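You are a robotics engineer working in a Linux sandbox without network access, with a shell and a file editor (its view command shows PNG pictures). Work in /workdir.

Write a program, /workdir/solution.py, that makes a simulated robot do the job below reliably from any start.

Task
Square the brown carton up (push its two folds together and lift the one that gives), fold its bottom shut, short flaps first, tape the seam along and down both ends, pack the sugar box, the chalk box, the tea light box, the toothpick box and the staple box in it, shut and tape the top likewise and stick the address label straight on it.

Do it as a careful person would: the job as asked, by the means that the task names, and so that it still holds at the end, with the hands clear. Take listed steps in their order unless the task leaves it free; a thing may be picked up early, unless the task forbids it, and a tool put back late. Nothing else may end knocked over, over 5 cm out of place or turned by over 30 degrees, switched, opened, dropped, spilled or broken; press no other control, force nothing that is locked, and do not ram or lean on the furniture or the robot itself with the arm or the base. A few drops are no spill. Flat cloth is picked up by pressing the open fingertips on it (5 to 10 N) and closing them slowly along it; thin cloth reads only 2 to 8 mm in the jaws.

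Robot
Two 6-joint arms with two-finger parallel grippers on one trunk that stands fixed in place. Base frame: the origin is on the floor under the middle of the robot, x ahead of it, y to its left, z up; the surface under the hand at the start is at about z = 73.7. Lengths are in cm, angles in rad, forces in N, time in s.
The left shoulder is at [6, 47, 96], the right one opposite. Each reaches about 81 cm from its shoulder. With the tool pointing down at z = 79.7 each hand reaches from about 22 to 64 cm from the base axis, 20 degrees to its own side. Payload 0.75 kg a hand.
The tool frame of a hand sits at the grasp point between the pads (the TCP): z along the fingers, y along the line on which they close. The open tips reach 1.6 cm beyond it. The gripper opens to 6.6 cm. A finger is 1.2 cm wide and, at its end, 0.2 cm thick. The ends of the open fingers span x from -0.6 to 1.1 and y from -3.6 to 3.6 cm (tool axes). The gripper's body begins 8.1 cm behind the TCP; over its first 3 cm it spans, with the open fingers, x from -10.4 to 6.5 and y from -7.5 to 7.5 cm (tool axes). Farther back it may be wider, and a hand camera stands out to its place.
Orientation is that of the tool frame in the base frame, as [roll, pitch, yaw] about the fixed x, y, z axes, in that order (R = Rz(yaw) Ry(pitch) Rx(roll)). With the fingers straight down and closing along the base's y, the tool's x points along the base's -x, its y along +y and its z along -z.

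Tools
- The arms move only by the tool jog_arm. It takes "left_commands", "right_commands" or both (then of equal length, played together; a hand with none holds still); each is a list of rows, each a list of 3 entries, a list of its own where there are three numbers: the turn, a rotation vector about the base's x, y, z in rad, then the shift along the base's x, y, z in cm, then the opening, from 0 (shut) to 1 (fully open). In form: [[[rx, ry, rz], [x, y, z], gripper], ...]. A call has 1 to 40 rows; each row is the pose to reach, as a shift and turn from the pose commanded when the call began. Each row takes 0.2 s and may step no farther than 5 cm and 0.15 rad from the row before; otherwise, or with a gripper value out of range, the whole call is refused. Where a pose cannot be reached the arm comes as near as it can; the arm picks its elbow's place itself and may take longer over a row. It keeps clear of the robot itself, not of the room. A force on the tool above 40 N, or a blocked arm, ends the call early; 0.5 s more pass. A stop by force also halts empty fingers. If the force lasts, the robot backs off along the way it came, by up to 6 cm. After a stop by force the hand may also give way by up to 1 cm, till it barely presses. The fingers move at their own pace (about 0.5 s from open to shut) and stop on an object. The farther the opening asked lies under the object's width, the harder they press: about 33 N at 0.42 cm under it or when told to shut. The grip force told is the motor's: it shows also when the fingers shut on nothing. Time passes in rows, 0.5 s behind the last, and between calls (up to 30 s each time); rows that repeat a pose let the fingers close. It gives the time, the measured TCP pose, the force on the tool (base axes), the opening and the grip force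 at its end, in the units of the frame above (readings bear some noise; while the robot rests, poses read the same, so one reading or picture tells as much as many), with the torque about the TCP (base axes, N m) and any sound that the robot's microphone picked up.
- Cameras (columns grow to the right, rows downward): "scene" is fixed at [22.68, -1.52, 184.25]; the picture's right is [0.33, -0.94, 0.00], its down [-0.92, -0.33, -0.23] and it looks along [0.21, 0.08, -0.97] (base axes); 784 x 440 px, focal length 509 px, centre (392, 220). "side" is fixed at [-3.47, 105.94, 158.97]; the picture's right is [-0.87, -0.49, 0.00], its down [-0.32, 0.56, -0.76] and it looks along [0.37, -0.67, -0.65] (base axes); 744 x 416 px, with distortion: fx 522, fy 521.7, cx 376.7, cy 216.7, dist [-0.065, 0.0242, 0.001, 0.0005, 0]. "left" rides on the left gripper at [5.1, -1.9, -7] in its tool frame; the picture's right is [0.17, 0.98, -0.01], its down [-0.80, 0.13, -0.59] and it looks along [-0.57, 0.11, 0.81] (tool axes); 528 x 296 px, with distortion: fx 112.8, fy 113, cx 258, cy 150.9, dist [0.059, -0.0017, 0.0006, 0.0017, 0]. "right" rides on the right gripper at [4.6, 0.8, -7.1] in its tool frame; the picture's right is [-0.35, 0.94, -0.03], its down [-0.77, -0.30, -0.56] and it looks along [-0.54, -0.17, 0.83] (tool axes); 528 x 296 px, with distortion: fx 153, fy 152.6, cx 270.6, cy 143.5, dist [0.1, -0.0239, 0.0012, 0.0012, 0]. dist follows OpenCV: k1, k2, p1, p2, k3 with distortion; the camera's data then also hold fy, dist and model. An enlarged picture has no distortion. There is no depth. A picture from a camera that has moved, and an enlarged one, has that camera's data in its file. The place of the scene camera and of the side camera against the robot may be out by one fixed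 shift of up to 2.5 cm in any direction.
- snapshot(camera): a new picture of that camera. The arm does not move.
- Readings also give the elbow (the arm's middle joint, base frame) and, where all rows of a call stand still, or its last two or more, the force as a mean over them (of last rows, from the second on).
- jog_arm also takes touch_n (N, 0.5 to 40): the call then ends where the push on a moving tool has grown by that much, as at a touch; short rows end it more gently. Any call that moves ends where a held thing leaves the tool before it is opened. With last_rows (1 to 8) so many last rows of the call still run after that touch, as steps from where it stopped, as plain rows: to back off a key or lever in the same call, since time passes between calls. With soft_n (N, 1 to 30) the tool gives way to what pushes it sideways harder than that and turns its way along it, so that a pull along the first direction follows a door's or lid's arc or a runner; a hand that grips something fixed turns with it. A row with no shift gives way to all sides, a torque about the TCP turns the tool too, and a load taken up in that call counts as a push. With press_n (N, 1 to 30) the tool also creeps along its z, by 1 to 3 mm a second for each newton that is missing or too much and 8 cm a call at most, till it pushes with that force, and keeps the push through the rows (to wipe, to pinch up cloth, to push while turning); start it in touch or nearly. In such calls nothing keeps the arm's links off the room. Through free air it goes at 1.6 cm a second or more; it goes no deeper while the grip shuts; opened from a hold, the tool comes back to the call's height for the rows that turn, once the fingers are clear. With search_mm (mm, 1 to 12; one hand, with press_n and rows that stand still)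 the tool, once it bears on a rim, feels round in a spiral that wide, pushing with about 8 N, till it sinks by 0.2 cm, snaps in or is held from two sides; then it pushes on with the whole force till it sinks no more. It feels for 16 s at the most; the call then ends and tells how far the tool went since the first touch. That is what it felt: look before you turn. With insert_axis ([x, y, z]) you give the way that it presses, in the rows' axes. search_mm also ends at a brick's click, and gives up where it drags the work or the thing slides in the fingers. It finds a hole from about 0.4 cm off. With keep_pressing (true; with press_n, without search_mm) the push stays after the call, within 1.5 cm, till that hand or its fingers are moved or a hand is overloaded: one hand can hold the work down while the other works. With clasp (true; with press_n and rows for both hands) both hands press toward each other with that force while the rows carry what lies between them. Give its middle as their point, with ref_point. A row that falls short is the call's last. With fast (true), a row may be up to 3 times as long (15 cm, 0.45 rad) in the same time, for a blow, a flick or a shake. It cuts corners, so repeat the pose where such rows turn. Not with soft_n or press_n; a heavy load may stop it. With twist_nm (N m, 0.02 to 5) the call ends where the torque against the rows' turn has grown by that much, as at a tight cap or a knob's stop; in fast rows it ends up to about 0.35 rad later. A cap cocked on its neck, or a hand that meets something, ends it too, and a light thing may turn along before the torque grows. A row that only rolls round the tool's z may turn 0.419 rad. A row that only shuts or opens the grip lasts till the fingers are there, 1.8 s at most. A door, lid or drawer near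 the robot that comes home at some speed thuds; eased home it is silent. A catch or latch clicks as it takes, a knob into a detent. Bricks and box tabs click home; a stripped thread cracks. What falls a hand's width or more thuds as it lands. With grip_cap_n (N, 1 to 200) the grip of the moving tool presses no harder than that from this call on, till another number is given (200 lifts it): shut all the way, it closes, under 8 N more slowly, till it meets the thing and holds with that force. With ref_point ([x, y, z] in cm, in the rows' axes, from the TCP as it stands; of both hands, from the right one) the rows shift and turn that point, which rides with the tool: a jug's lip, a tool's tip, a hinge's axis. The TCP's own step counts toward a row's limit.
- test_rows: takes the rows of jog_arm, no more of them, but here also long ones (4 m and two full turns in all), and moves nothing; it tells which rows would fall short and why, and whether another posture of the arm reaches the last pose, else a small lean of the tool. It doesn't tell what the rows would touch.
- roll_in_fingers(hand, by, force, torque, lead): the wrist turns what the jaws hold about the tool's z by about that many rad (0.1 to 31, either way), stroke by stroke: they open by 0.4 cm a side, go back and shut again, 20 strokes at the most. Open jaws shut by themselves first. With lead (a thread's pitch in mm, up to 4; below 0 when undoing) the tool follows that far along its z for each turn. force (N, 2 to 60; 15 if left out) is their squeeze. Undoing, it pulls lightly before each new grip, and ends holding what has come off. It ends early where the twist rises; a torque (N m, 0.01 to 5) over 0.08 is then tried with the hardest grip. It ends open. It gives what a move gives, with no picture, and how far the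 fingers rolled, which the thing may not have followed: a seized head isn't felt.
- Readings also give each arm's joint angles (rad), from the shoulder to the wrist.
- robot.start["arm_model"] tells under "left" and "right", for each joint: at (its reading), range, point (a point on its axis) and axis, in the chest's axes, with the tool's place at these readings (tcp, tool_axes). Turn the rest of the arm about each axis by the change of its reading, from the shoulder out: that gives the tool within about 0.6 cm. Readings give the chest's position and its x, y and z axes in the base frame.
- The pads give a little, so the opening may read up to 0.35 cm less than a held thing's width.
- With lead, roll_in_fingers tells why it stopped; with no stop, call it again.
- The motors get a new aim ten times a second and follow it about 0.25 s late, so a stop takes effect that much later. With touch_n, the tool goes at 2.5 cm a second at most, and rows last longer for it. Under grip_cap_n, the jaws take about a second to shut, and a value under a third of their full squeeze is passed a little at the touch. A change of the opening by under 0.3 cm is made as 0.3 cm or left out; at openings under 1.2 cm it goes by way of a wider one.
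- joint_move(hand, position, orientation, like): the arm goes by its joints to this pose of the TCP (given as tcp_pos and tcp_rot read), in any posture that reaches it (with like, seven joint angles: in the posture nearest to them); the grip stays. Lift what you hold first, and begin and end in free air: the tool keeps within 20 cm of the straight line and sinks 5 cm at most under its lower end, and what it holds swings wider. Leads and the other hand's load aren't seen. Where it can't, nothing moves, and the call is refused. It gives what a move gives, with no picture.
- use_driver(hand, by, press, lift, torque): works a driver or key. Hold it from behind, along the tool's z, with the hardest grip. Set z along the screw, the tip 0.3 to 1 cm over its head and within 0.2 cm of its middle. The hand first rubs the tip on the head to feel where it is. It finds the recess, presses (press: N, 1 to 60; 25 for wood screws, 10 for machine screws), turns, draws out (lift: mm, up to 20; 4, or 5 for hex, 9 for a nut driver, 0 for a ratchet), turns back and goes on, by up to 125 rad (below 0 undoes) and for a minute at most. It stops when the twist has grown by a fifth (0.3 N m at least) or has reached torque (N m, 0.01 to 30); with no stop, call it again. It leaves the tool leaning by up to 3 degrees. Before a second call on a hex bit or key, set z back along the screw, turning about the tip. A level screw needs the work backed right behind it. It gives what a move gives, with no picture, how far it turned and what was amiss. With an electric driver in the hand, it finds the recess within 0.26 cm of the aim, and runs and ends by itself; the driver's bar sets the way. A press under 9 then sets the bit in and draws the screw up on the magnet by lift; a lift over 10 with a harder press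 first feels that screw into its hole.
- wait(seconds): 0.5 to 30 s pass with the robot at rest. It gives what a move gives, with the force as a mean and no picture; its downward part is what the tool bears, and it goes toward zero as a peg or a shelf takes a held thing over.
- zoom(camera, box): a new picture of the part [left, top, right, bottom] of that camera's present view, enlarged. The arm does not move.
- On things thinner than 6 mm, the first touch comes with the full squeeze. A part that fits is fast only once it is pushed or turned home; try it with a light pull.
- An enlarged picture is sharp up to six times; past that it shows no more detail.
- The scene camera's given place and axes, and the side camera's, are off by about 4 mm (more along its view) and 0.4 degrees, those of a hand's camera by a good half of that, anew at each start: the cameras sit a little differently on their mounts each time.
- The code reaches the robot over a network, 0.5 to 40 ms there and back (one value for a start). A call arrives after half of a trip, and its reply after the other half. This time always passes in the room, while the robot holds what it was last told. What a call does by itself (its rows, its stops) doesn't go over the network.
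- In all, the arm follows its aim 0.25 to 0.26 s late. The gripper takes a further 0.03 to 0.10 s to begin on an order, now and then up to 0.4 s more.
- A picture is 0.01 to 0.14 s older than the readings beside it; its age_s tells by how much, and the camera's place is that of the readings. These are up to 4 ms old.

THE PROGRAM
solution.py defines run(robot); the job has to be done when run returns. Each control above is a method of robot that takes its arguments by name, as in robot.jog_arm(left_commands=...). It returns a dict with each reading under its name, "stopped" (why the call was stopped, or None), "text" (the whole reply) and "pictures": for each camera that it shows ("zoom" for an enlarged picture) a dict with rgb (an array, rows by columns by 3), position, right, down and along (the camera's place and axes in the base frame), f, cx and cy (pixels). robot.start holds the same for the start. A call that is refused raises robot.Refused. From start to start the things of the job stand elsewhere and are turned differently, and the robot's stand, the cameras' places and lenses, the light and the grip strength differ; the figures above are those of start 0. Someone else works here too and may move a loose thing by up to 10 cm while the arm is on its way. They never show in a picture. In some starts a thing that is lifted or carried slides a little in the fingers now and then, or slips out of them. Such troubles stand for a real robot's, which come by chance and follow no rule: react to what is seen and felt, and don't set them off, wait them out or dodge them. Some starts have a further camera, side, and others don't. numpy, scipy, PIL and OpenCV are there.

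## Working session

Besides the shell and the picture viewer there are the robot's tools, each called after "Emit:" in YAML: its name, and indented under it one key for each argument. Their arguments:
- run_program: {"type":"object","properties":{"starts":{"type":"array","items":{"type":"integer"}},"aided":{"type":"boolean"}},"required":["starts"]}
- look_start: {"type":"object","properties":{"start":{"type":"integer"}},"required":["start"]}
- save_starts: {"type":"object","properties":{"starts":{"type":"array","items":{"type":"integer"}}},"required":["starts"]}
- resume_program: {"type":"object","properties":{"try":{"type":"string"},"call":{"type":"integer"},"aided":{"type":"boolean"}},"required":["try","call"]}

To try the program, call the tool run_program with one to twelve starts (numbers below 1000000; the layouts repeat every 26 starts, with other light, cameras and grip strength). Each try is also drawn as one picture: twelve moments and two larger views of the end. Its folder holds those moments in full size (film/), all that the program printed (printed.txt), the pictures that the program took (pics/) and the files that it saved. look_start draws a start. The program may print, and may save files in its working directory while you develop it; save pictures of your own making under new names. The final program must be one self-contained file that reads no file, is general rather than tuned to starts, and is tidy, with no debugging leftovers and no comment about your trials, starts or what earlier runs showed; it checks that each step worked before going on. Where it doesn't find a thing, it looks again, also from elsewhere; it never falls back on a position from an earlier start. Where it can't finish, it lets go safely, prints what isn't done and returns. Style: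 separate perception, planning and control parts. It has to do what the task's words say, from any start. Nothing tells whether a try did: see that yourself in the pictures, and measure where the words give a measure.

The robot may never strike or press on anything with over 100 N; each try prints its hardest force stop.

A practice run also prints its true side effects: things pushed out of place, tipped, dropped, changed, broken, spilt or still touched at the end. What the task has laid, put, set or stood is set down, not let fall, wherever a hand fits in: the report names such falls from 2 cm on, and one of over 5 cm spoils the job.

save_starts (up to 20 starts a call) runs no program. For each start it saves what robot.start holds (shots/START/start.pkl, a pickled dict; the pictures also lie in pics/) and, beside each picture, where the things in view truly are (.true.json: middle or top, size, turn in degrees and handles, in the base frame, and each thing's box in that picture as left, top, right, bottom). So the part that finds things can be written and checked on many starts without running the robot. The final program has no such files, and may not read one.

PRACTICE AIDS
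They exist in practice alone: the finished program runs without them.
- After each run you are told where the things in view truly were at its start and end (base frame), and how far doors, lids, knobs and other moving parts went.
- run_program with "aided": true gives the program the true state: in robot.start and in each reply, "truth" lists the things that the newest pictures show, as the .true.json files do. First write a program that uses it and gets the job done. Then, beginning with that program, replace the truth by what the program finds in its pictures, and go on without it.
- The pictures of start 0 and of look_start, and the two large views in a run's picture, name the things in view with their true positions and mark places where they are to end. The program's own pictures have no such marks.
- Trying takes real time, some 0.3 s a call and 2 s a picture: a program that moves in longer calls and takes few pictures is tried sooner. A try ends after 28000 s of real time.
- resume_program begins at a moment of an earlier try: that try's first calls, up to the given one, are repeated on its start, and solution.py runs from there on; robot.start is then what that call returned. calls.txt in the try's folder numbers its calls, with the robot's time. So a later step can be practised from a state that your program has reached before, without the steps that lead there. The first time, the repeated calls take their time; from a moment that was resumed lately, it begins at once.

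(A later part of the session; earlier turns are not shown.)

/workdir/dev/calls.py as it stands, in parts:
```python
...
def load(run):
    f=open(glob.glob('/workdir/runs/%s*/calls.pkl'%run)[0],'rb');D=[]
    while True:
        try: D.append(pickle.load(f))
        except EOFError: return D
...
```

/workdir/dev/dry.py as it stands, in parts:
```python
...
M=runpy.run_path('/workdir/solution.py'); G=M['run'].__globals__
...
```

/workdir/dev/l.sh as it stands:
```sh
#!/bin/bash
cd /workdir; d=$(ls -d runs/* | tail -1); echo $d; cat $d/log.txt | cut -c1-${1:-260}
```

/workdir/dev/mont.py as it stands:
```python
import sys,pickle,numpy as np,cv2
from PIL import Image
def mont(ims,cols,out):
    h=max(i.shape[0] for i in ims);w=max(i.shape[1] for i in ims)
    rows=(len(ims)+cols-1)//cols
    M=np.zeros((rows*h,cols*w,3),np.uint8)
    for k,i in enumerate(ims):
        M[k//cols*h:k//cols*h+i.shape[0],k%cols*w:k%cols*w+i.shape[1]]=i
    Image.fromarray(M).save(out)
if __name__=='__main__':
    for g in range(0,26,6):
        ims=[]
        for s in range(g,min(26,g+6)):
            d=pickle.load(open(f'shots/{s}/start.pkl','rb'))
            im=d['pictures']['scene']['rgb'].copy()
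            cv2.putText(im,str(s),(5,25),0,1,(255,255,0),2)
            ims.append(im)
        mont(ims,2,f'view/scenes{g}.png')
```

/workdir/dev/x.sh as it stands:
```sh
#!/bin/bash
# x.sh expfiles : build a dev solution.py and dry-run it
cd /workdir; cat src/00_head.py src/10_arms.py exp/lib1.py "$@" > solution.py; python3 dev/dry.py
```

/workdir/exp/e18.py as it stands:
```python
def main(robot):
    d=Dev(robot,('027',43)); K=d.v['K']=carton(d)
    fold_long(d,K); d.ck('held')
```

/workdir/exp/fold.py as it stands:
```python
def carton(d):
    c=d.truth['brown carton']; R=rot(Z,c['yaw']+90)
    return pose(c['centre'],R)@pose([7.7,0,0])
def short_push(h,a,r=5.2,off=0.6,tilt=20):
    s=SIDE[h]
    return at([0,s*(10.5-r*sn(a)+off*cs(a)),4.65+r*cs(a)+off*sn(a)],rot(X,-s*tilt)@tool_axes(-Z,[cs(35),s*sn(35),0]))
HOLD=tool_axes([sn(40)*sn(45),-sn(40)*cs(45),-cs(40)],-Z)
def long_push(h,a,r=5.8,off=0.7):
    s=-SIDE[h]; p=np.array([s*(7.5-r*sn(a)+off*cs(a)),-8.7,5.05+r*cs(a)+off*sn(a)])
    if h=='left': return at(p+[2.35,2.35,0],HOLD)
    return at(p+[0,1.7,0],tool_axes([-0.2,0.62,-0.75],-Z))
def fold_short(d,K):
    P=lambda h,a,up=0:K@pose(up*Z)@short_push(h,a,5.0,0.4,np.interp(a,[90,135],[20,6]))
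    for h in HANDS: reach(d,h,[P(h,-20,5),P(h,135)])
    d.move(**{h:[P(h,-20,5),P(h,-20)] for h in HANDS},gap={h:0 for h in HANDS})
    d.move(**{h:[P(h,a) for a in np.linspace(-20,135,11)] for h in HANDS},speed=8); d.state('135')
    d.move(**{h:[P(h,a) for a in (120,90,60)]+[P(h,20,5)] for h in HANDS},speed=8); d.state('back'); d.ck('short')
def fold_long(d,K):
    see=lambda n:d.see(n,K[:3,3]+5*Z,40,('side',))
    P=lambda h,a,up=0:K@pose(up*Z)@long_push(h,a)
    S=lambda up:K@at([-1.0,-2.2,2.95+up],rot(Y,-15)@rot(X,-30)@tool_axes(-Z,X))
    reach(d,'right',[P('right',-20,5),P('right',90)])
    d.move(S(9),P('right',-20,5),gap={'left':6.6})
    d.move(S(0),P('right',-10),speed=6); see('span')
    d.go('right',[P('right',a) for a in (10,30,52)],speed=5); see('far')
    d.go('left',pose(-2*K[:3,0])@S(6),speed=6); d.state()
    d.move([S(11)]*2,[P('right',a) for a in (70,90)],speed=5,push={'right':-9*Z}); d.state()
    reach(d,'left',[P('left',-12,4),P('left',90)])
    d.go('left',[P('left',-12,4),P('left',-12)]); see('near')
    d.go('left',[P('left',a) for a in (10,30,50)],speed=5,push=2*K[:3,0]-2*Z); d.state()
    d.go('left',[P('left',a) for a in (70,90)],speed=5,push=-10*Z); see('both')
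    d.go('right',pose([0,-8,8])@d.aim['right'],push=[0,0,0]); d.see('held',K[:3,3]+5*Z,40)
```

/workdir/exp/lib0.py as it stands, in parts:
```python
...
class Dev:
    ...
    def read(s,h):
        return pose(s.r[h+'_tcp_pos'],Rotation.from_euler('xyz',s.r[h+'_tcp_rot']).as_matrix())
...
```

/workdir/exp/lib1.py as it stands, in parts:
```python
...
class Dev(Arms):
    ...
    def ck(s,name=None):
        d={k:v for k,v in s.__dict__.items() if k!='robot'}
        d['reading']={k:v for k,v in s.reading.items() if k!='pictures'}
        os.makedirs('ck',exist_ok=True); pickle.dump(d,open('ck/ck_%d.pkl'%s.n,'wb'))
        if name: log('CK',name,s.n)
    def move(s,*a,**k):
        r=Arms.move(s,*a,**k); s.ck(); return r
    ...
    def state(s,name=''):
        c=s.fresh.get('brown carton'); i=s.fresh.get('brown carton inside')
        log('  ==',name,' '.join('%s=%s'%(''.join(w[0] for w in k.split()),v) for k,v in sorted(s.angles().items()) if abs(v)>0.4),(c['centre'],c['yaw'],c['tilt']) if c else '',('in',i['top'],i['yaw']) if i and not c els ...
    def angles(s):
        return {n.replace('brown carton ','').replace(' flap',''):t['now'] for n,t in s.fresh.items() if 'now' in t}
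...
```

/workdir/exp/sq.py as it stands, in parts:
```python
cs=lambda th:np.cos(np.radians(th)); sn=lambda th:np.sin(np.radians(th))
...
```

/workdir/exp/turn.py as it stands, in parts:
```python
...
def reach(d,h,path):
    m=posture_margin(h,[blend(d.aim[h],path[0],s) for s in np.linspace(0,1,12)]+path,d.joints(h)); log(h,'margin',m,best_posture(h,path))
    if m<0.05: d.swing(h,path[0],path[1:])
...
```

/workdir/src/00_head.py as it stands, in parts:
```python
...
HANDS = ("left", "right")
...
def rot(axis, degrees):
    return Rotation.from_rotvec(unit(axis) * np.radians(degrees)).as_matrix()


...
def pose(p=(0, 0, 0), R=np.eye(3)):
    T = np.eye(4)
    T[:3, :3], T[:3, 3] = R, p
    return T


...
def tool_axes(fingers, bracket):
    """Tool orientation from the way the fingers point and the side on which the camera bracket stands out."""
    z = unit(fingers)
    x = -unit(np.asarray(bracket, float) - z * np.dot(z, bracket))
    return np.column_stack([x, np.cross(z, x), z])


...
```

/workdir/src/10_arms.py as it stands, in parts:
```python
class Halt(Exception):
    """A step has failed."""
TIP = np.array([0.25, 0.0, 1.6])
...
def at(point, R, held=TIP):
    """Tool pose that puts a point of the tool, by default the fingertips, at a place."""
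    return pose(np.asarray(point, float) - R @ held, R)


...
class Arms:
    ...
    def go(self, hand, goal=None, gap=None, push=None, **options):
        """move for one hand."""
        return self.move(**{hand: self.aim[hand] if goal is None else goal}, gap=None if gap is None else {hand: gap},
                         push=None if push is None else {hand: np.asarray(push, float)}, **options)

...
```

```bash
cd /workdir && dev/l.sh 130 | tail -44; python3 dev/v.py c=3 s=0.6 g=0.7 'v*'
```

```text
runs/030_start8
right margin 0.48278594421603904 (np.float64(0.48278594421603904), array([0.53, 0.68, 0.83, 0.7 , 1.48, 1.76]))
#44 l [36.2 -1.7 97.9] e [-0.08 -0.03  0.14] 0.2 F [-4  4  0] o 6.6
#44 r [ 47.5  -6.4 101.1] e [ 0.   -0.15  0.02] 0.4 F [-7 -4 -1] o 0.0
#45 l [36.4 -2.1 90.7] e [ 0.15 -0.46  1.96] 2.3 F [ 0  3 16] o 6.58
#45 r [46.5 -6.3 96.5] e [-0.   -0.04  0.04] 0.3 F [8 5 0] o 0.0
  == span bb=-1.4 bw=92.6 fb=4.0 ft=-0.7 lb=89.3 lw=87.4 rb=70.0 rw=87.4 ([29.9, 1.1, 85.8], -89.0, 90) 
#47 r [42.5 -7.3 96.4] e [ 1.81 -0.88  1.47] 3.6 F [12  3  7] o 0.0
  == far bb=9.3 bw=89.7 fb=7.1 ft=13.1 lb=89.6 lw=90.3 rb=70.7 rw=90.3 ([28.8, 0.9, 85.7], -95.0, 89) 
#49 l [34.4 -1.7 94.9] e [ 0.13 -0.02  0.12] 0.1 F [ 0  0 -3] o 6.6
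  ==  bb=1.8 bw=88.9 fb=1.1 lb=67.5 lw=91.1 rb=67.3 rw=91.1 ([27.3, 3.4, 85.8], -104.0, 90) 
#50 l [36.3 -1.7 99.5] e [ 0.03 -0.07 -0.22] 0.0 F [ 0 -1 -4] o 6.6
#50 r [39.1 -6.6 91.2] e [ 0.04 -0.18 -0.31] 0.9 F [ 1 -1  2] o 0.0
  ==  bb=1.5 bt=-0.6 bw=90.0 fb=1.1 lb=67.4 rb=67.2 rw=90.0 ([26.3, 4.0, 85.8], -108.0, 90) 
left margin -0.7824564748246448 (np.float64(0.4643930923080505), array([-1.25,  0.35,  1.4 ,  0.43,  0.8 ,  2.45]))
#52 l [30.3 -5.8 96.3] e [ 0.05  0.13 -0.13] 0.2 F [1 0 2] o 6.6
  == near bb=1.5 bt=-0.6 bw=90.0 fb=1.1 lb=67.4 rb=67.2 rw=90.0 ([26.3, 4.0, 85.8], -108.0, 90) 
#54 l [36.6 -5.5 95.3] e [0.42 0.35 0.14] 0.4 F [-4  6  2] o 6.6
  ==  bb=1.6 bw=90.0 fb=5.1 lb=67.4 rb=67.2 rw=90.0 ([26.3, 4.0, 85.8], -108.0, 90) 
#55 l [37.2 -6.  91.9] e [-0.76 -0.18  0.38] 0.3 F [-4  4 11] o 6.6
  == both bb=1.6 bt=2.4 bw=90.1 fb=6.9 lb=67.5 rb=67.3 rw=89.9 ([28.3, 4.5, 85.8], -115.0, 90) 
#57 r [ 39.  -14.4  99.8] e [-0.01  0.02  0.26] 0.3 F [5 2 0] o 0.0
  == held bb=1.5 bt=1.7 bw=90.1 fb=6.8 lb=67.5 rb=67.3 rw=89.9 ([28.3, 4.5, 85.8], -116.0, 90) 
CK held 59
/workdir/runs/030_start8 6
```

View /workdir/view/a.png

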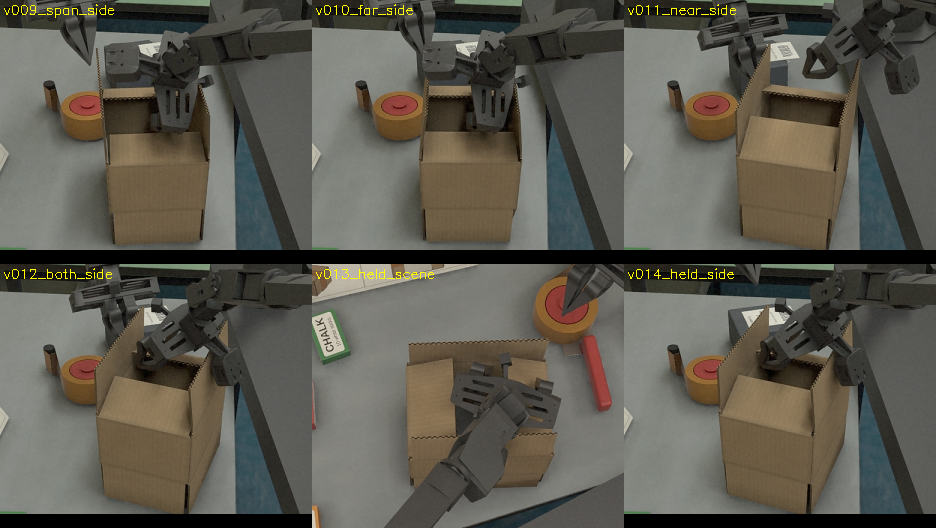

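```bash
cd /workdir && cat > exp/e19.py <<'E'
def main(robot):
    d=Dev(robot,('027',43)); K=d.v['K']=carton(d)
    P=lambda h,a:K@short_push(h,a,5.0,0.3,np.interp(a,[90,135],[20,6]))
    def cyc(n,low,top=147):
        seq=list(np.linspace(60,top,7))+(n-1)*(list(np.linspace(top,low,5))[1:]+list(np.linspace(low,top,5))[1:])+list(np.linspace(top,60,6))[1:]
        d.move(**{h:[P(h,a) for a in seq] for h in HANDS},speed=12); d.state('back %d %d t=%.0f'%(n,low,d.reading['clock']))
    cyc(1,60); cyc(4,120); cyc(4,70); cyc(4,70); cyc(8,70); cyc(8,70)
    import json; 
E
dev/x.sh exp/sq.py exp/turn.py exp/fold.py exp/e19.py; python3 - <<'E'
import pickle,numpy as np
from scipy.spatial.transform import Rotation as R
np.set_printoptions(precision=1,suppress=True)
for h in ('left','right'):
    P=[]
    for k in range(26):
        s=pickle.load(open('/workdir/shots/%d/start.pkl'%k,'rb')); M=R.from_euler('xyz',s[h+'_tcp_rot']).as_matrix()
        P.append(M.T@(np.array(s['pictures'][h]['position'])-s[h+'_tcp_pos']))
    P=np.array(P); print(h,P.min(0),P.max(0),P[8])
E
```

```text
DRY ok
left [ 4.4 -2.  -7.4] [ 5.5 -0.9 -6.8] [ 4.8 -1.8 -7.3]
right [ 4.4  0.8 -7.6] [ 5.5  2.  -6.9] [ 4.7  1.3 -6.9]
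```

Emit:
resume_program:
  try: "027_start8"
  call: 43
  aided: true

```text
start 8: the program ran to its end; ended at 127 s after 8 calls; force stops 0; side effects: none; picture: runs/031_start8/film.png
truly, at the start (base frame, cm): brown carton middle [35.6, 12.9, 73.4], turned -95.0 degrees; sugar box middle [36.2, 35.0, 75.0], turned 71.0 degrees; brown carton inside top [31.1, 13.2, 81.0], turned -95.0 degrees; chalk box middle [64.1, 14.6, 74.3], turned -6.0 degrees; tea light box middle [54.4, 24.1, 74.9], turned -22.0 degrees; toothpick box middle [67.4, 27.3, 74.9], turned 80.0 degrees; staple box middle [48.9, 48.4, 74.5], turned 83.0 degrees; address label middle [35.0, -40.8, 80.7], turned -79.0 degrees; brown carton back bottom flap middle [25.5, -1.4, 74.3], turned to 0.0 degrees (shut 90.0, open 0.0); brown carton back wall middle [34.4, -2.1, 74.3], turned to 178.0 degrees (shut 90.0, open 0.0); brown carton front bottom flap middle [26.7, 13.6, 73.4], turned to 0.0 degrees (shut 90.0, open 0.0); brown carton back top flap middle [43.3, -2.8, 74.3], turned to 0.0 degrees (shut 90.0, open 0.0); brown carton left bottom flap middle [27.3, 16.5, 74.0], turned to 0.0 degrees (shut 90.0, open 0.0); brown carton left wall middle [35.8, 15.9, 74.0], turned to 2.0 degrees (shut 90.0, open 0.0); brown carton front top flap middle [44.4, 12.2, 73.4], turned to 0.0 degrees (shut 90.0, open 0.0); brown carton left top flap middle [44.3, 15.2, 74.0], turned to 0.0 degrees (shut 90.0, open 0.0)
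truly, at the end (base frame, cm): brown carton middle [28.0, 2.0, 85.8], turned -93.0 degrees; sugar box middle [36.2, 35.0, 75.0], turned 71.0 degrees; brown carton inside top [35.7, 1.5, 90.3], turned -93.0 degrees; chalk box middle [64.1, 14.6, 74.3], turned -6.0 degrees; tea light box middle [54.4, 24.1, 74.9], turned -22.0 degrees; toothpick box middle [67.4, 27.3, 74.9], turned 80.0 degrees; staple box middle [48.9, 48.4, 74.5], turned 83.0 degrees; address label middle [35.0, -40.8, 80.7], turned -79.0 degrees; brown carton left bottom flap middle [35.9, 8.2, 91.3], turned to 78.4 degrees (shut 90.0, open 0.0); brown carton right bottom flap middle [35.4, -5.8, 91.4], turned to 76.3 degrees (shut 90.0, open 0.0); brown carton back bottom flap middle [43.4, 0.4, 94.7], turned to -1.4 degrees (shut 90.0, open 0.0); brown carton right wall middle [35.0, -9.5, 85.8], turned to 87.4 degrees (shut 90.0, open 0.0); brown carton left wall middle [36.3, 11.9, 85.8], turned to 87.4 degrees (shut 90.0, open 0.0); brown carton front bottom flap middle [27.9, 2.0, 94.7], turned to -1.4 degrees (shut 90.0, open 0.0); brown carton back wall middle [43.3, 0.4, 85.8], turned to 92.6 degrees (shut 90.0, open 0.0); brown carton right top flap middle [35.0, -9.4, 77.3], turned to -0.0 degrees (shut 90.0, open 0.0)
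truly, parts that move: brown carton back bottom flap turns from 90 (shut) to 0 (open) degrees: 0 at the start, -1.5 to 0 on the way, -1.4 at the end; brown carton back wall turns from 90 (shut) to 0 (open) degrees: 178 at the start, 92.5 to 178 on the way, 92.6 at the end; brown carton front bottom flap turns from 90 (shut) to 0 (open) degrees: 0 at the start, -1.5 to 0 on the way, -1.4 at the end; brown carton back top flap turns from 90 (shut) to 0 (open) degrees: 0 at the start, 0 to 0 on the way, 0 at the end; brown carton left bottom flap turns from 90 (shut) to 0 (open) degrees: 0 at the start, 0 to 128 on the way, 78.4 at the end; brown carton left wall turns from 90 (shut) to 0 (open) degrees: 2 at the start, 2 to 87.5 on the way, 87.4 at the end; brown carton front top flap turns from 90 (shut) to 0 (open) degrees: 0 at the start, 0 to 0 on the way, 0 at the end; brown carton left top flap turns from 90 (shut) to 0 (open) degrees: 0 at the start, 0 to 0 on the way, -0 at the end
```

```bash
cd /workdir && dev/l.sh 130 | grep ==
```

```text
  == back 1 60 t=74 bb=-1.5 bw=92.6 fb=-1.5 lb=69.4 lw=87.4 rb=68.6 rw=87.4 ([29.5, 0.4, 85.8], -89.0, 90) 
  == back 4 120 t=82 bb=-1.5 bw=92.6 fb=-1.5 lb=76.4 lw=87.4 rb=74.5 rw=87.4 ([29.6, 0.3, 85.8], -89.0, 90) 
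  == back 4 70 t=90 bb=-1.4 bw=92.5 fb=-1.4 lb=77.0 lw=87.5 rb=75.2 rw=87.5 ([29.5, 0.4, 85.8], -89.0, 90) 
  == back 4 70 t=97 bb=-1.4 bw=92.6 fb=-1.4 lb=77.5 lw=87.4 rb=75.4 rw=87.4 ([29.1, 0.6, 85.8], -90.0, 90) 
  == back 8 70 t=112 bb=-1.4 bw=92.6 fb=-1.4 lb=78.2 lw=87.4 rb=76.1 rw=87.4 ([28.6, 0.8, 85.8], -91.0, 90) 
  == back 8 70 t=127 bb=-1.4 bw=92.6 fb=-1.4 lb=78.4 lw=87.4 rb=76.3 rw=87.4 ([28.0, 2.0, 85.8], -93.0, 90) 
```

```bash
cd /workdir && python3 - <<'E'
s=open('exp/fold.py').read()
s=s.replace("K@at([-1.0,-2.2,2.95+up],rot(Y,-15)@rot(X,-30)@tool_axes(-Z,X))","K@at([-0.8,-0.95,3.6+up],rot(X,-16)@tool_axes(-Z,X))")
s=s.replace("d.go('left',pose(-2*K[:3,0])@S(6),speed=6); d.state()","""if max(d.angles().get('back bottom',0)*(not d.v.get('top')),d.angles().get('back top',0))<20: raise Halt('jam')
    d.move(S(6),P('right',65),speed=6); d.state()""")
s=s.replace("for a in (70,90)],speed=5,push={'right':-9*Z})","for a in (78,90)],speed=5,push={'right':-9*Z})")
s=s.replace("at(p+[0,1.7,0],tool_axes","at(p+[0,y+8.7,0],tool_axes").replace("def long_push(h,a,r=5.8,off=0.7):","def long_push(h,a,r=5.8,off=0.7,y=-7):")
open('exp/fold.py','w').write(s)
E
dev/x.sh exp/sq.py exp/turn.py exp/fold.py exp/e18.py
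```

```text
File "/workdir/solution.py", line 337, in run
    try: main(robot)
         ~~~~^^^^^^^
  File "/workdir/solution.py", line 433, in main
    fold_long(d,K); d.ck('held')
    ~~~~~~~~~^^^^^
  File "/workdir/solution.py", line 423, in fold_long
    if max(d.angles().get('back bottom',0)*(not d.v.get('top')),d.angles().get('back top',0))<20: raise Halt('jam')
                                                                                                  ^^^^^^^^^^^^^^^^^
<run_path>.Halt: jam
```

Emit:
resume_program:
  try: "027_start8"
  call: 43
  aided: true

```text
start 8: the program ran to its end; ended at 77 s after 5 calls; force stops 0; side effects: branch carton right bottom is still touched; branch carton left bottom is still touched; branch carton back bottom is still touched; picture: runs/032_start8/film.png
truly, at the start (base frame, cm): brown carton middle [35.6, 12.9, 73.4], turned -95.0 degrees; sugar box middle [36.2, 35.0, 75.0], turned 71.0 degrees; brown carton inside top [31.1, 13.2, 81.0], turned -95.0 degrees; chalk box middle [64.1, 14.6, 74.3], turned -6.0 degrees; tea light box middle [54.4, 24.1, 74.9], turned -22.0 degrees; toothpick box middle [67.4, 27.3, 74.9], turned 80.0 degrees; staple box middle [48.9, 48.4, 74.5], turned 83.0 degrees; address label middle [35.0, -40.8, 80.7], turned -79.0 degrees; brown carton back bottom flap middle [25.5, -1.4, 74.3], turned to 0.0 degrees (shut 90.0, open 0.0); brown carton back wall middle [34.4, -2.1, 74.3], turned to 178.0 degrees (shut 90.0, open 0.0); brown carton front bottom flap middle [26.7, 13.6, 73.4], turned to 0.0 degrees (shut 90.0, open 0.0); brown carton back top flap middle [43.3, -2.8, 74.3], turned to 0.0 degrees (shut 90.0, open 0.0); brown carton left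 bottom flap middle [27.3, 16.5, 74.0], turned to 0.0 degrees (shut 90.0, open 0.0); brown carton left wall middle [35.8, 15.9, 74.0], turned to 2.0 degrees (shut 90.0, open 0.0); brown carton front top flap middle [44.4, 12.2, 73.4], turned to 0.0 degrees (shut 90.0, open 0.0); brown carton left top flap middle [44.3, 15.2, 74.0], turned to 0.0 degrees (shut 90.0, open 0.0)
truly, at the end (base frame, cm): brown carton middle [27.5, 3.1, 85.8], turned -101.0 degrees; sugar box middle [36.2, 35.0, 75.0], turned 71.0 degrees; brown carton inside top [35.1, 1.6, 90.3], turned -101.0 degrees; chalk box middle [64.1, 14.6, 74.3], turned -6.0 degrees; tea light box middle [54.4, 24.1, 74.9], turned -22.0 degrees; toothpick box middle [67.4, 27.3, 74.9], turned 80.0 degrees; staple box middle [48.9, 48.4, 74.5], turned 83.0 degrees; address label middle [35.0, -40.8, 80.7], turned -79.0 degrees; brown carton right bottom flap middle [33.8, -5.2, 90.6], turned to 88.8 degrees (shut 90.0, open 0.0); brown carton back bottom flap middle [42.2, 0.1, 94.7], turned to 5.4 degrees (shut 90.0, open 0.0); brown carton back wall middle [42.6, 0.0, 85.8], turned to 90.9 degrees (shut 90.0, open 0.0); brown carton left bottom flap middle [36.3, 8.3, 90.6], turned to 88.4 degrees (shut 90.0, open 0.0); brown carton front bottom flap middle [27.4, 3.1, 94.7], turned to -1.4 degrees (shut 90.0, open 0.0); brown carton right wall middle [33.1, -9.0, 85.8], turned to 89.1 degrees (shut 90.0, open 0.0); brown carton left wall middle [37.1, 12.0, 85.8], turned to 89.1 degrees (shut 90.0, open 0.0); brown carton back top flap middle [42.6, 0.0, 77.0], turned to -0.4 degrees (shut 90.0, open 0.0)
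truly, parts that move: brown carton back bottom flap turns from 90 (shut) to 0 (open) degrees: 0 at the start, -1.5 to 5.4 on the way, 5.4 at the end; brown carton back wall turns from 90 (shut) to 0 (open) degrees: 178 at the start, 90.9 to 178 on the way, 90.9 at the end; brown carton front bottom flap turns from 90 (shut) to 0 (open) degrees: 0 at the start, -1.5 to 0 on the way, -1.4 at the end; brown carton back top flap turns from 90 (shut) to 0 (open) degrees: 0 at the start, -0.4 to 0 on the way, -0.4 at the end; brown carton left bottom flap turns from 90 (shut) to 0 (open) degrees: 0 at the start, 0 to 92.6 on the way, 88.4 at the end; brown carton left wall turns from 90 (shut) to 0 (open) degrees: 2 at the start, 2 to 89.1 on the way, 89.1 at the end; brown carton front top flap turns from 90 (shut) to 0 (open) degrees: 0 at the start, 0 to 2 on the way, 1.4 at the end; brown carton left top flap turns from 90 (shut) to 0 (open) degrees: 0 at the start, 0 to 0 on the way, 0 at the end
```

```bash
cd /workdir && dev/l.sh 130 | tail -44; python3 dev/v.py c=3 s=0.6 g=0.7 'v*'
```

```text
runs/032_start8
right margin 0.48278594421603904 (np.float64(0.48278594421603904), array([0.53, 0.68, 0.83, 0.7 , 1.48, 1.76]))
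#44 l [36.4 -0.4 98.4] e [-0.06  0.05  0.04] 0.2 F [-5  5 -1] o 6.6
#44 r [ 47.5  -6.4 101.2] e [ 0.   -0.15  0.12] 0.3 F [-7 -4 -1] o 0.0
#45 l [36.3 -0.6 89.8] e [-0.11 -0.19  0.42] 0.6 F [ 1 -1  4] o 6.55
#45 r [46.5 -6.4 96.4] e [ 0.03 -0.08  0.  ] 0.4 F [8 5 0] o 0.0
  == span bb=-1.5 bw=92.6 fb=-1.5 ft=1.4 lb=92.6 lw=87.4 rb=87.4 rw=87.4 ([29.5, 0.9, 85.8], -89.0, 90) 
#47 r [41.  -6.6 95.4] e [ 0.36 -0.15  0.38] 0.9 F [8 4 1] o 0.0
  == far bb=5.4 bw=90.9 fb=-1.4 lb=88.4 lw=89.1 rb=88.8 rw=89.1 ([27.5, 3.1, 85.8], -101.0, 90) 
Traceback (most recent call last):
  File "solution.py", line 337, in run
    try: main(robot)
         ~~~~^^^^^^^
  File "solution.py", line 433, in main
    fold_long(d,K); d.ck('held')
    ~~~~~~~~~^^^^^
  File "solution.py", line 423, in fold_long
    if max(d.angles().get('back bottom',0)*(not d.v.get('top')),d.angles().get('back top',0))<20: raise Halt('jam')
                                                                                                  ^^^^^^^^^^^^^^^^^
<run_path>.Halt: jam

/workdir/runs/032_start8 2
```

View /workdir/view/a.png

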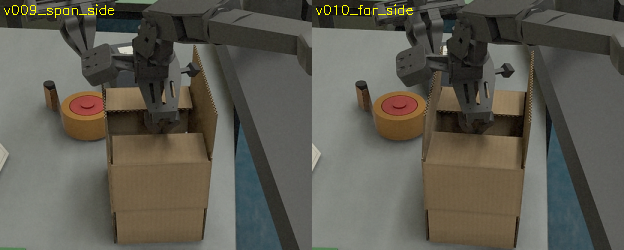

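```bash
cd /workdir && python3 - <<'E'
s=open('exp/fold.py').read()
s=s[:s.index('def fold_long')]+'''def far_grip(a,back=0,up=0):
    R=tool_axes([0,cs(35),-sn(35)],-Z)
    return pose([7.5,0,5.05+up],rot(Y,-a))@at([0.2,-8.2-back,5.2],R)
def fold_long(d,K):
    see=lambda n:d.see(n,K[:3,3]+5*Z,40,('side',))
    P=lambda a,up=0:K@pose(up*Z)@long_push('left',a)
    G=lambda *a:K@far_grip(*a)
    S=lambda up:K@at([-0.8,-0.95,3.3+up],rot(X,-16)@tool_axes(-Z,X))
    reach(d,'right',[G(0,7,5),G(0),G(35),G(68)])
    d.move([pose(K[:3,1]*6)@S(10),S(9)],[G(0,7,5),G(0,5)],gap={'left':6.6,'right':5})
    d.go('right',G(0),speed=6); d.go('right',gap=0,hold=3)
    d.go('left',S(0),speed=6); see('span')
    d.go('right',[G(a) for a in (15,30,45)],speed=5); see('far')
    d.move([S(4),S(11)],[G(45),G(68)],speed=6); d.state()
    reach(d,'left',[P(-12,4),P(90)])
    d.go('left',[P(-12,4),P(-12)]); see('near')
    d.go('left',[P(a) for a in (10,30,50,68)],speed=5,push=1*K[:3,0]-3*Z); see('68')
    d.go('right',gap=2,hold=2); d.state()
    d.go('right',G(66,6),speed=5); d.state()
    d.go('left',[P(a) for a in (80,90)],speed=3,push=-12*Z); d.see('held',K[:3,3]+5*Z,40)
'''
open('exp/fold.py','w').write(s)
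E
dev/x.sh exp/sq.py exp/turn.py exp/fold.py exp/e18.py; grep margin /tmp/dry/log.txt
```

```text
DRY swing 52 left
DRY ok
right margin 0.2786461886327998 (np.float64(0.2786461886327998), array([0.36, 0.27, 1.64, 1.04, 1.11, 1.46]))
left margin -0.7824564748246456 (np.float64(0.4643930923080505), array([-1.25,  0.35,  1.4 ,  0.43,  0.8 ,  2.45]))
```

Emit:
resume_program:
  try: "027_start8"
  call: 43
  aided: true

```text
start 8: the program ran to its end; ended at 97 s after 18 calls; force stops 0; side effects: branch carton front bottom is still touched; picture: runs/033_start8/film.png
truly, at the start (base frame, cm): brown carton middle [35.6, 12.9, 73.4], turned -95.0 degrees; sugar box middle [36.2, 35.0, 75.0], turned 71.0 degrees; brown carton inside top [31.1, 13.2, 81.0], turned -95.0 degrees; chalk box middle [64.1, 14.6, 74.3], turned -6.0 degrees; tea light box middle [54.4, 24.1, 74.9], turned -22.0 degrees; toothpick box middle [67.4, 27.3, 74.9], turned 80.0 degrees; staple box middle [48.9, 48.4, 74.5], turned 83.0 degrees; address label middle [35.0, -40.8, 80.7], turned -79.0 degrees; brown carton back bottom flap middle [25.5, -1.4, 74.3], turned to 0.0 degrees (shut 90.0, open 0.0); brown carton back wall middle [34.4, -2.1, 74.3], turned to 178.0 degrees (shut 90.0, open 0.0); brown carton front bottom flap middle [26.7, 13.6, 73.4], turned to 0.0 degrees (shut 90.0, open 0.0); brown carton back top flap middle [43.3, -2.8, 74.3], turned to 0.0 degrees (shut 90.0, open 0.0); brown carton left bottom flap middle [27.3, 16.5, 74.0], turned to 0.0 degrees (shut 90.0, open 0.0); brown carton left wall middle [35.8, 15.9, 74.0], turned to 2.0 degrees (shut 90.0, open 0.0); brown carton front top flap middle [44.4, 12.2, 73.4], turned to 0.0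 degrees (shut 90.0, open 0.0); brown carton left top flap middle [44.3, 15.2, 74.0], turned to 0.0 degrees (shut 90.0, open 0.0)
truly, at the end (base frame, cm): brown carton middle [34.2, -0.4, 85.8], turned -79.0 degrees; sugar box middle [36.2, 35.0, 75.0], turned 71.0 degrees; brown carton inside top [41.7, 1.0, 90.3], turned -79.0 degrees; chalk box middle [64.1, 14.6, 74.3], turned -6.0 degrees; tea light box middle [54.4, 24.1, 74.9], turned -22.0 degrees; toothpick box middle [67.4, 27.3, 74.9], turned 80.0 degrees; staple box middle [48.9, 48.4, 74.5], turned 83.0 degrees; address label middle [35.0, -40.8, 80.7], turned -79.0 degrees; brown carton front bottom flap middle [35.0, -0.2, 94.6], turned to 12.8 degrees (shut 90.0, open 0.0); brown carton right bottom flap middle [43.1, -5.9, 90.7], turned to 87.1 degrees (shut 90.0, open 0.0); brown carton right wall middle [43.7, -9.6, 85.8], turned to 88.6 degrees (shut 90.0, open 0.0); brown carton back bottom flap middle [47.2, 1.7, 94.0], turned to 34.6 degrees (shut 90.0, open 0.0); brown carton left bottom flap middle [40.4, 7.6, 91.0], turned to 83.3 degrees (shut 90.0, open 0.0); brown carton back wall middle [49.3, 2.1, 85.8], turned to 91.4 degrees (shut 90.0, open 0.0); brown carton right top flap middle [43.7, -9.6, 77.3], turned to -0.0 degrees (shut 90.0, open 0.0); brown carton front top flap middle [34.1, -0.4, 76.9], turned to -0.7 degrees (shut 90.0, open 0.0)
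truly, parts that move: brown carton back bottom flap turns from 90 (shut) to 0 (open) degrees: 0 at the start, -1.5 to 65.9 on the way, 34.6 at the end; brown carton back wall turns from 90 (shut) to 0 (open) degrees: 178 at the start, 91.4 to 178 on the way, 91.4 at the end; brown carton front bottom flap turns from 90 (shut) to 0 (open) degrees: 0 at the start, -1.5 to 25 on the way, 12.8 at the end; brown carton back top flap turns from 90 (shut) to 0 (open) degrees: 0 at the start, 0 to 1.8 on the way, 1.8 at the end; brown carton left bottom flap turns from 90 (shut) to 0 (open) degrees: 0 at the start, 0 to 93.1 on the way, 83.3 at the end; brown carton left wall turns from 90 (shut) to 0 (open) degrees: 2 at the start, 2 to 88.3 on the way, 88.3 at the end; brown carton front top flap turns from 90 (shut) to 0 (open) degrees: 0 at the start, -0.7 to 2.8 on the way, -0.7 at the end; brown carton left top flap turns from 90 (shut) to 0 (open) degrees: 0 at the start, 0 to 0 on the way, 0 at the end
```

```bash
cd /workdir && dev/l.sh 130 | tail -44; python3 dev/v.py c=3 s=0.6 g=0.7 'v*'
```

```text
runs/033_start8
right margin 0.2786461886327998 (np.float64(0.2786461886327998), array([0.36, 0.27, 1.64, 1.04, 1.11, 1.46]))
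#44 l [36.3 -0.3 98.3] e [-0.12  0.13  0.19] 0.2 F [-5  6 -2] o 6.6
#44 r [ 45.  -12.5  96. ] e [-0.1   0.02 -0.02] 0.3 F [1 0 3] o 5.02
#45 r [45.  -7.4 96.2] e [-0.07  0.16  0.12] 0.2 F [-3 -3  0] o 5.02
#46 r [45.1 -7.3 96.1] e [0.01 0.21 0.08] 0.2 F [-4 -2  0] o 0.26
#47 l [36.2 -0.8 89.9] e [-0.22 -0.34  0.77] 1.4 F [ 1 -3  6] o 6.5
  == span bw=92.6 fb=-1.4 ft=1.1 lb=91.7 lw=87.4 rb=86.6 rw=87.4 ([30.1, 0.9, 85.8], -90.0, 90) 
#49 r [40.7 -6.9 95.2] e [-0.65  0.69  0.5 ] 1.5 F [4 8 1] o 0.34
  == far bb=39.5 bw=92.6 fb=-1.4 ft=2.8 lb=93.1 lw=87.4 rb=88.5 rw=87.4 ([30.0, 0.9, 85.8], -90.0, 90) 
#51 l [ 36.2  -0.5 100.2] e [-0.25 -0.08  0.09] 0.4 F [-2  3 -4] o 6.6
#51 r [40.  -7.4 93.3] e [-0.12  0.23  0.35] 1.3 F [0 2 4] o 0.31
  ==  bb=64.3 bw=92.6 fb=-1.4 lb=86.8 lw=87.4 rb=89.0 rw=87.4 ([31.4, 0.6, 85.9], -93.0, 90) 
left margin -0.7824564748246456 (np.float64(0.4643930923080505), array([-1.25,  0.35,  1.4 ,  0.43,  0.8 ,  2.45]))
#53 l [31.3 -5.9 98.3] e [1.02 0.05 1.9 ] 2.9 F [ 1  1 16] o 6.6
  == near bb=65.5 bt=1.5 bw=92.4 fb=8.5 lb=87.1 rb=89.0 rw=87.6 ([31.6, 0.5, 85.8], -94.0, 90) 
#55 l [35.9 -7.1 95.6] e [-1.33 -1.26  1.93] 3.6 F [-5  3 12] o 6.6
  == 68 bb=65.9 bw=92.1 fb=24.0 lb=87.5 lw=87.9 rb=89.0 rw=87.9 ([31.9, -0.2, 85.9], -92.0, 90) 
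#57 r [40.5 -7.9 93.2] e [ 0.41 -0.33  0.18] 0.9 F [2 0 2] o 2.03
  ==  bb=59.6 bw=92.1 fb=25.0 lb=87.5 lw=87.9 rb=88.8 rw=87.9 ([31.9, -0.3, 85.8], -92.0, 90) 
#58 r [ 40.3 -13.6  93.1] e [ 0.05  0.02 -0.05] 0.3 F [ 3  3 -4] o 1.98
  ==  bb=35.9 bw=91.7 fb=9.2 lb=83.2 lw=88.3 rb=87.6 rw=88.3 ([34.1, -0.2, 85.8], -80.0, 90) 
#59 l [38.3 -5.8 92.9] e [ 0.3  -0.01  1.33] 2.4 F [-1  4 18] o 6.6
  == held bb=34.6 bw=91.4 fb=12.8 ft=-0.7 lb=83.3 rb=87.1 rw=88.6 ([34.2, -0.4, 85.8], -79.0, 90) 
CK held 61
/workdir/runs/033_start8 6
```

View /workdir/view/a.png

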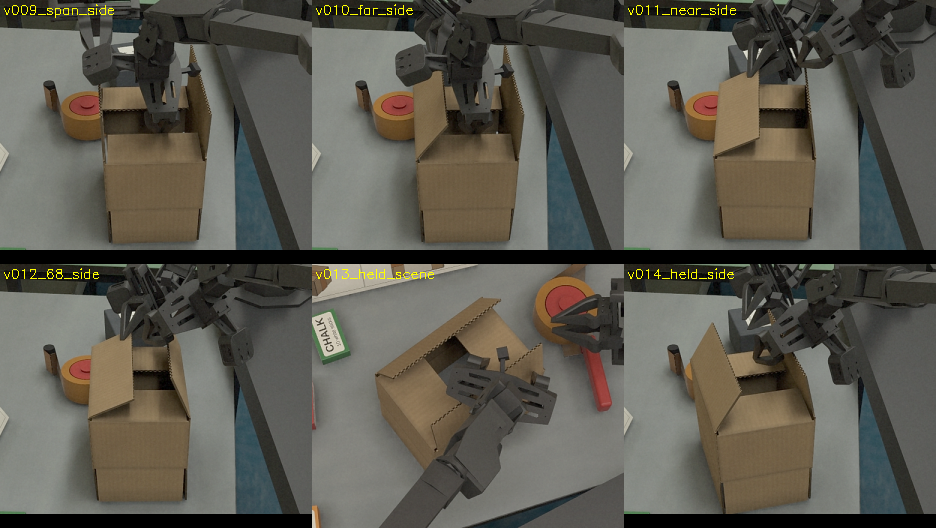

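```bash
cd /workdir && python3 - <<'E'
s=open('exp/fold.py').read()
a=s.index('HOLD='); b=s.index('def fold_short')
s=s[:a]+'''def near_push(a,r=5.4,off=0.6):
    az=np.interp(a,[10,65],[0,45]); le=np.interp(a,[10,65],[25,40])
    R=rot(Z,az)@tool_axes([0,-sn(le),-cs(le)],-Z); sg=-np.sign(R[0,1])
    return at([-(7.5-r*sn(a)+off*cs(a)),-8.7,5.05+r*cs(a)+off*sn(a)],R,TIP+[0,3.3*sg,0])
'''+s[b:]
s=s.replace("long_push('left',a)","near_push(a)")
a=s.index("    reach(d,'left',[P(-12,4)")
s=s[:a]+'''    fold_near(d,K)
def fold_near(d,K0):
    K=d.v['K']=carton(d)
    see=lambda n:d.see(n,K[:3,3]+5*Z,40,('side',))
    P=lambda a,up=0:K@pose(up*Z)@near_push(a)
    G=lambda *a:K0@far_grip(*a)
'''+s[a:].replace('-12','-20').replace('push=-20*Z','push=-12*Z').replace("(10,30,50,68)","(0,15,30,50,68)")
open('exp/fold.py','w').write(s)
E
cat > exp/e18.py <<'E'
def main(robot):
    d=Dev(robot,('033',51))
    fold_near(d,d.v['K']); d.ck('held')
E
dev/x.sh exp/sq.py exp/turn.py exp/fold.py exp/e18.py
```

```text
DRY swing 52 left
DRY call 55 left margin -0.37 [-1.07  0.49  1.37  3.42 -0.59 -0.42]
DRY call 59 left margin -0.37 [-1.06  0.55  1.39  3.43 -0.55 -0.42]
DRY ok
```

Emit:
resume_program:
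  try: "033_start8"
  call: 51
  aided: true

```text
start 8: the program ran to its end; ended at 92 s after 4 calls; force stops 0; side effects: branch carton back bottom is still touched; branch carton front bottom is still touched; picture: runs/034_start8/film.png
truly, at the start (base frame, cm): brown carton middle [35.6, 12.9, 73.4], turned -95.0 degrees; sugar box middle [36.2, 35.0, 75.0], turned 71.0 degrees; brown carton inside top [31.1, 13.2, 81.0], turned -95.0 degrees; chalk box middle [64.1, 14.6, 74.3], turned -6.0 degrees; tea light box middle [54.4, 24.1, 74.9], turned -22.0 degrees; toothpick box middle [67.4, 27.3, 74.9], turned 80.0 degrees; staple box middle [48.9, 48.4, 74.5], turned 83.0 degrees; address label middle [35.0, -40.8, 80.7], turned -79.0 degrees; brown carton back bottom flap middle [25.5, -1.4, 74.3], turned to 0.0 degrees (shut 90.0, open 0.0); brown carton back wall middle [34.4, -2.1, 74.3], turned to 178.0 degrees (shut 90.0, open 0.0); brown carton front bottom flap middle [26.7, 13.6, 73.4], turned to 0.0 degrees (shut 90.0, open 0.0); brown carton back top flap middle [43.3, -2.8, 74.3], turned to 0.0 degrees (shut 90.0, open 0.0); brown carton left bottom flap middle [27.3, 16.5, 74.0], turned to 0.0 degrees (shut 90.0, open 0.0); brown carton left wall middle [35.8, 15.9, 74.0], turned to 2.0 degrees (shut 90.0, open 0.0); brown carton front top flap middle [44.4, 12.2, 73.4], turned to 0.0 degrees (shut 90.0, open 0.0); brown carton left top flap middle [44.3, 15.2, 74.0], turned to 0.0 degrees (shut 90.0, open 0.0)
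truly, at the end (base frame, cm): brown carton middle [32.5, -0.1, 85.9], turned -95.0 degrees; sugar box middle [36.2, 35.0, 75.0], turned 71.0 degrees; brown carton inside top [40.2, -0.7, 90.3], turned -95.0 degrees; chalk box middle [64.1, 14.6, 74.3], turned -6.0 degrees; tea light box middle [54.4, 24.1, 74.9], turned -22.0 degrees; toothpick box middle [67.4, 27.3, 74.9], turned 80.0 degrees; staple box middle [48.9, 48.4, 74.5], turned 83.0 degrees; address label middle [35.0, -40.8, 80.7], turned -79.0 degrees; brown carton right bottom flap middle [39.7, -7.8, 90.6], turned to 89.0 degrees (shut 90.0, open 0.0); brown carton front bottom flap middle [33.4, -0.1, 94.7], turned to 12.6 degrees (shut 90.0, open 0.0); brown carton right wall middle [39.3, -11.6, 85.8], turned to 87.7 degrees (shut 90.0, open 0.0); brown carton back bottom flap middle [44.3, -1.6, 92.5], turned to 65.8 degrees (shut 90.0, open 0.0); brown carton back wall middle [47.8, -1.9, 85.9], turned to 92.3 degrees (shut 90.0, open 0.0); brown carton left bottom flap middle [40.6, 5.9, 90.7], turned to 87.2 degrees (shut 90.0, open 0.0); brown carton right top flap middle [39.3, -11.6, 77.3], turned to -0.0 degrees (shut 90.0, open 0.0); brown carton back top flap middle [47.7, -1.9, 77.0], turned to 1.5 degrees (shut 90.0, open 0.0)
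truly, parts that move: brown carton back bottom flap turns from 90 (shut) to 0 (open) degrees: 0 at the start, -1.5 to 65.8 on the way, 65.8 at the end; brown carton back wall turns from 90 (shut) to 0 (open) degrees: 178 at the start, 92.3 to 178 on the way, 92.3 at the end; brown carton front bottom flap turns from 90 (shut) to 0 (open) degrees: 0 at the start, -1.5 to 12.6 on the way, 12.6 at the end; brown carton back top flap turns from 90 (shut) to 0 (open) degrees: 0 at the start, 0 to 1.5 on the way, 1.5 at the end; brown carton left bottom flap turns from 90 (shut) to 0 (open) degrees: 0 at the start, 0 to 93.1 on the way, 87.2 at the end; brown carton left wall turns from 90 (shut) to 0 (open) degrees: 2 at the start, 2 to 87.4 on the way, 87.4 at the end; brown carton front top flap turns from 90 (shut) to 0 (open) degrees: 0 at the start, 0 to 2.8 on the way, 2.8 at the end; brown carton left top flap turns from 90 (shut) to 0 (open) degrees: 0 at the start, 0 to 0 on the way, 0 at the end
```

```bash
cd /workdir && dev/l.sh 130 | tail -44; python3 dev/v.py c=4 s=0.6 g=0.7 'v*'
```

```text
runs/034_start8
left margin -0.5103173753060184 (np.float64(-0.3732544190113285), array([-1.05,  0.66,  0.8 ,  2.9 , -1.31,  0.6 ]))
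#53 l [32.  -8.1 95.8] e [ 0.    0.02 -0.06] 0.2 F [ 6 -9  1] o 6.6
  == near bb=65.1 bt=1.5 bw=92.6 fb=-1.4 lb=86.9 rb=89.0 rw=87.4 ([31.5, 0.5, 85.9], -93.0, 90) 
#55 l [36.  -7.6 95.8] e [-2.36 -1.44  2.28] 17.8 F [-1 -5  6] o 6.6
     ['left hand out of reach, approached as far as the arm can: row 10 (row 10: joint 4 at its end (1 is at the shoulder); short 
 None else goal}, gap=None if gap is None else {hand: gap},
           ~~~~~~~~~^^^^^^^^^^^^^^^^^^^^^^^^^^^^^^^^^^^^^^^^^^^^^^^^^^^^^^^^^^^^^^^^^^^^^^^^^^^^^^^^^^^^^^^^^^^^^^
                     push=None if push is None else {hand: np.asarray(push, float)}, **options)
                     ^^^^^^^^^^^^^^^^^^^^^^^^^^^^^^^^^^^^^^^^^^^^^^^^^^^^^^^^^^^^^^^^^^^^^^^^^^
  File "solution.py", line 297, in move
    r=Arms.move(s,*a,**k); s.ck(); return r
  File "solution.py", line 229, in move
    return self.play(plans, options)
           ~~~~~~~~~^^^^^^^^^^^^^^^^
  File "solution.py", line 246, in play
    raise Halt("an arm fell short of its pose")
<run_path>.Halt: an arm fell short of its pose

/workdir/runs/034_start8 1
```

View /workdir/view/a.png

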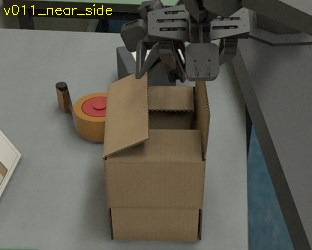

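```bash
cd /workdir && sed -i 's/np.interp(a,\[10,65\],\[0,45\])/np.interp(a,[10,65],[25,45])/; s/\[10,65\],\[25,40\]/[10,65],[20,40]/' exp/fold.py && dev/x.sh exp/sq.py exp/turn.py exp/fold.py exp/e18.py;  grep margin /tmp/dry/log.txt
```

```text
DRY swing 52 left
DRY call 53 left margin -0.06 [-1.11  0.59  0.85  3.12 -1.32  0.07]
DRY call 55 left margin -0.37 [-1.07  0.49  1.37  3.42 -0.59 -0.42]
DRY call 59 left margin -0.37 [-1.06  0.55  1.39  3.43 -0.55 -0.42]
DRY ok
left margin -0.5103173753060193 (np.float64(-0.3732544190113285), array([-1.11,  0.61,  0.86,  3.12, -1.32,  0.07]))
```

```bash
cd /workdir && sed -i 's/np.interp(a,\[10,65\],\[25,45\])/45/; s/\[10,65\],\[20,40\]/[10,65],[12,40]/; s/P(-20,4)/P(-15,4)/g; s/P(-20)/P(-15)/' exp/fold.py && dev/x.sh exp/sq.py exp/turn.py exp/fold.py exp/e18.py;  grep margin /tmp/dry/log.txt
```

```text
DRY swing 52 left
DRY ok
left margin -0.5103173753060188 (np.float64(0.19487063947499428), array([-1.14,  0.77,  0.54,  0.06,  1.63,  2.85]))
```

Emit:
resume_program:
  try: "033_start8"
  call: 51
  aided: true

```text
start 8: the program ran to its end; ended at 97 s after 10 calls; force stops 0; side effects: branch carton front bottom is still touched; picture: runs/035_start8/film.png
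truly, at the start (base frame, cm): brown carton middle [35.6, 12.9, 73.4], turned -95.0 degrees; sugar box middle [36.2, 35.0, 75.0], turned 71.0 degrees; brown carton inside top [31.1, 13.2, 81.0], turned -95.0 degrees; chalk box middle [64.1, 14.6, 74.3], turned -6.0 degrees; tea light box middle [54.4, 24.1, 74.9], turned -22.0 degrees; toothpick box middle [67.4, 27.3, 74.9], turned 80.0 degrees; staple box middle [48.9, 48.4, 74.5], turned 83.0 degrees; address label middle [35.0, -40.8, 80.7], turned -79.0 degrees; brown carton back bottom flap middle [25.5, -1.4, 74.3], turned to 0.0 degrees (shut 90.0, open 0.0); brown carton back wall middle [34.4, -2.1, 74.3], turned to 178.0 degrees (shut 90.0, open 0.0); brown carton front bottom flap middle [26.7, 13.6, 73.4], turned to 0.0 degrees (shut 90.0, open 0.0); brown carton back top flap middle [43.3, -2.8, 74.3], turned to 0.0 degrees (shut 90.0, open 0.0); brown carton left bottom flap middle [27.3, 16.5, 74.0], turned to 0.0 degrees (shut 90.0, open 0.0); brown carton left wall middle [35.8, 15.9, 74.0], turned to 2.0 degrees (shut 90.0, open 0.0); brown carton front top flap middle [44.4, 12.2, 73.4], turned to 0.0 degrees (shut 90.0, open 0.0); brown carton left top flap middle [44.3, 15.2, 74.0], turned to 0.0 degrees (shut 90.0, open 0.0)
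truly, at the end (base frame, cm): brown carton middle [35.1, -0.3, 85.8], turned -82.0 degrees; sugar box middle [36.2, 35.0, 75.0], turned 71.0 degrees; brown carton inside top [42.7, 0.8, 90.3], turned -82.0 degrees; chalk box middle [64.1, 14.6, 74.3], turned -6.0 degrees; tea light box middle [54.4, 24.1, 74.9], turned -22.0 degrees; toothpick box middle [67.4, 27.3, 74.9], turned 80.0 degrees; staple box middle [48.9, 48.4, 74.5], turned 83.0 degrees; address label middle [35.0, -40.8, 80.7], turned -79.0 degrees; brown carton front bottom flap middle [36.1, -0.2, 94.6], turned to 15.9 degrees (shut 90.0, open 0.0); brown carton right bottom flap middle [43.8, -6.2, 90.7], turned to 86.8 degrees (shut 90.0, open 0.0); brown carton right wall middle [44.3, -9.9, 85.8], turned to 88.8 degrees (shut 90.0, open 0.0); brown carton back bottom flap middle [48.2, 1.3, 94.0], turned to 34.6 degrees (shut 90.0, open 0.0); brown carton left bottom flap middle [41.7, 7.4, 90.9], turned to 83.6 degrees (shut 90.0, open 0.0); brown carton back wall middle [50.4, 1.6, 85.8], turned to 91.2 degrees (shut 90.0, open 0.0); brown carton right top flap middle [44.3, -9.9, 77.3], turned to -0.0 degrees (shut 90.0, open 0.0); brown carton front top flap middle [35.1, -0.3, 77.0], turned to -1.0 degrees (shut 90.0, open 0.0)
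truly, parts that move: brown carton back bottom flap turns from 90 (shut) to 0 (open) degrees: 0 at the start, 0 to 65.8 on the way, 34.6 at the end; brown carton back wall turns from 90 (shut) to 0 (open) degrees: 178 at the start, 91.2 to 178 on the way, 91.2 at the end; brown carton front bottom flap turns from 90 (shut) to 0 (open) degrees: 0 at the start, -1.4 to 30.1 on the way, 15.9 at the end; brown carton back top flap turns from 90 (shut) to 0 (open) degrees: 0 at the start, 0 to 1.6 on the way, 1.5 at the end; brown carton left bottom flap turns from 90 (shut) to 0 (open) degrees: 0 at the start, 0 to 87.6 on the way, 83.6 at the end; brown carton left wall turns from 90 (shut) to 0 (open) degrees: 2 at the start, 2 to 88.5 on the way, 88.5 at the end; brown carton front top flap turns from 90 (shut) to 0 (open) degrees: 0 at the start, -1 to 0 on the way, -1 at the end; brown carton left top flap turns from 90 (shut) to 0 (open) degrees: 0 at the start, 0 to 0 on the way, 0 at the end
```

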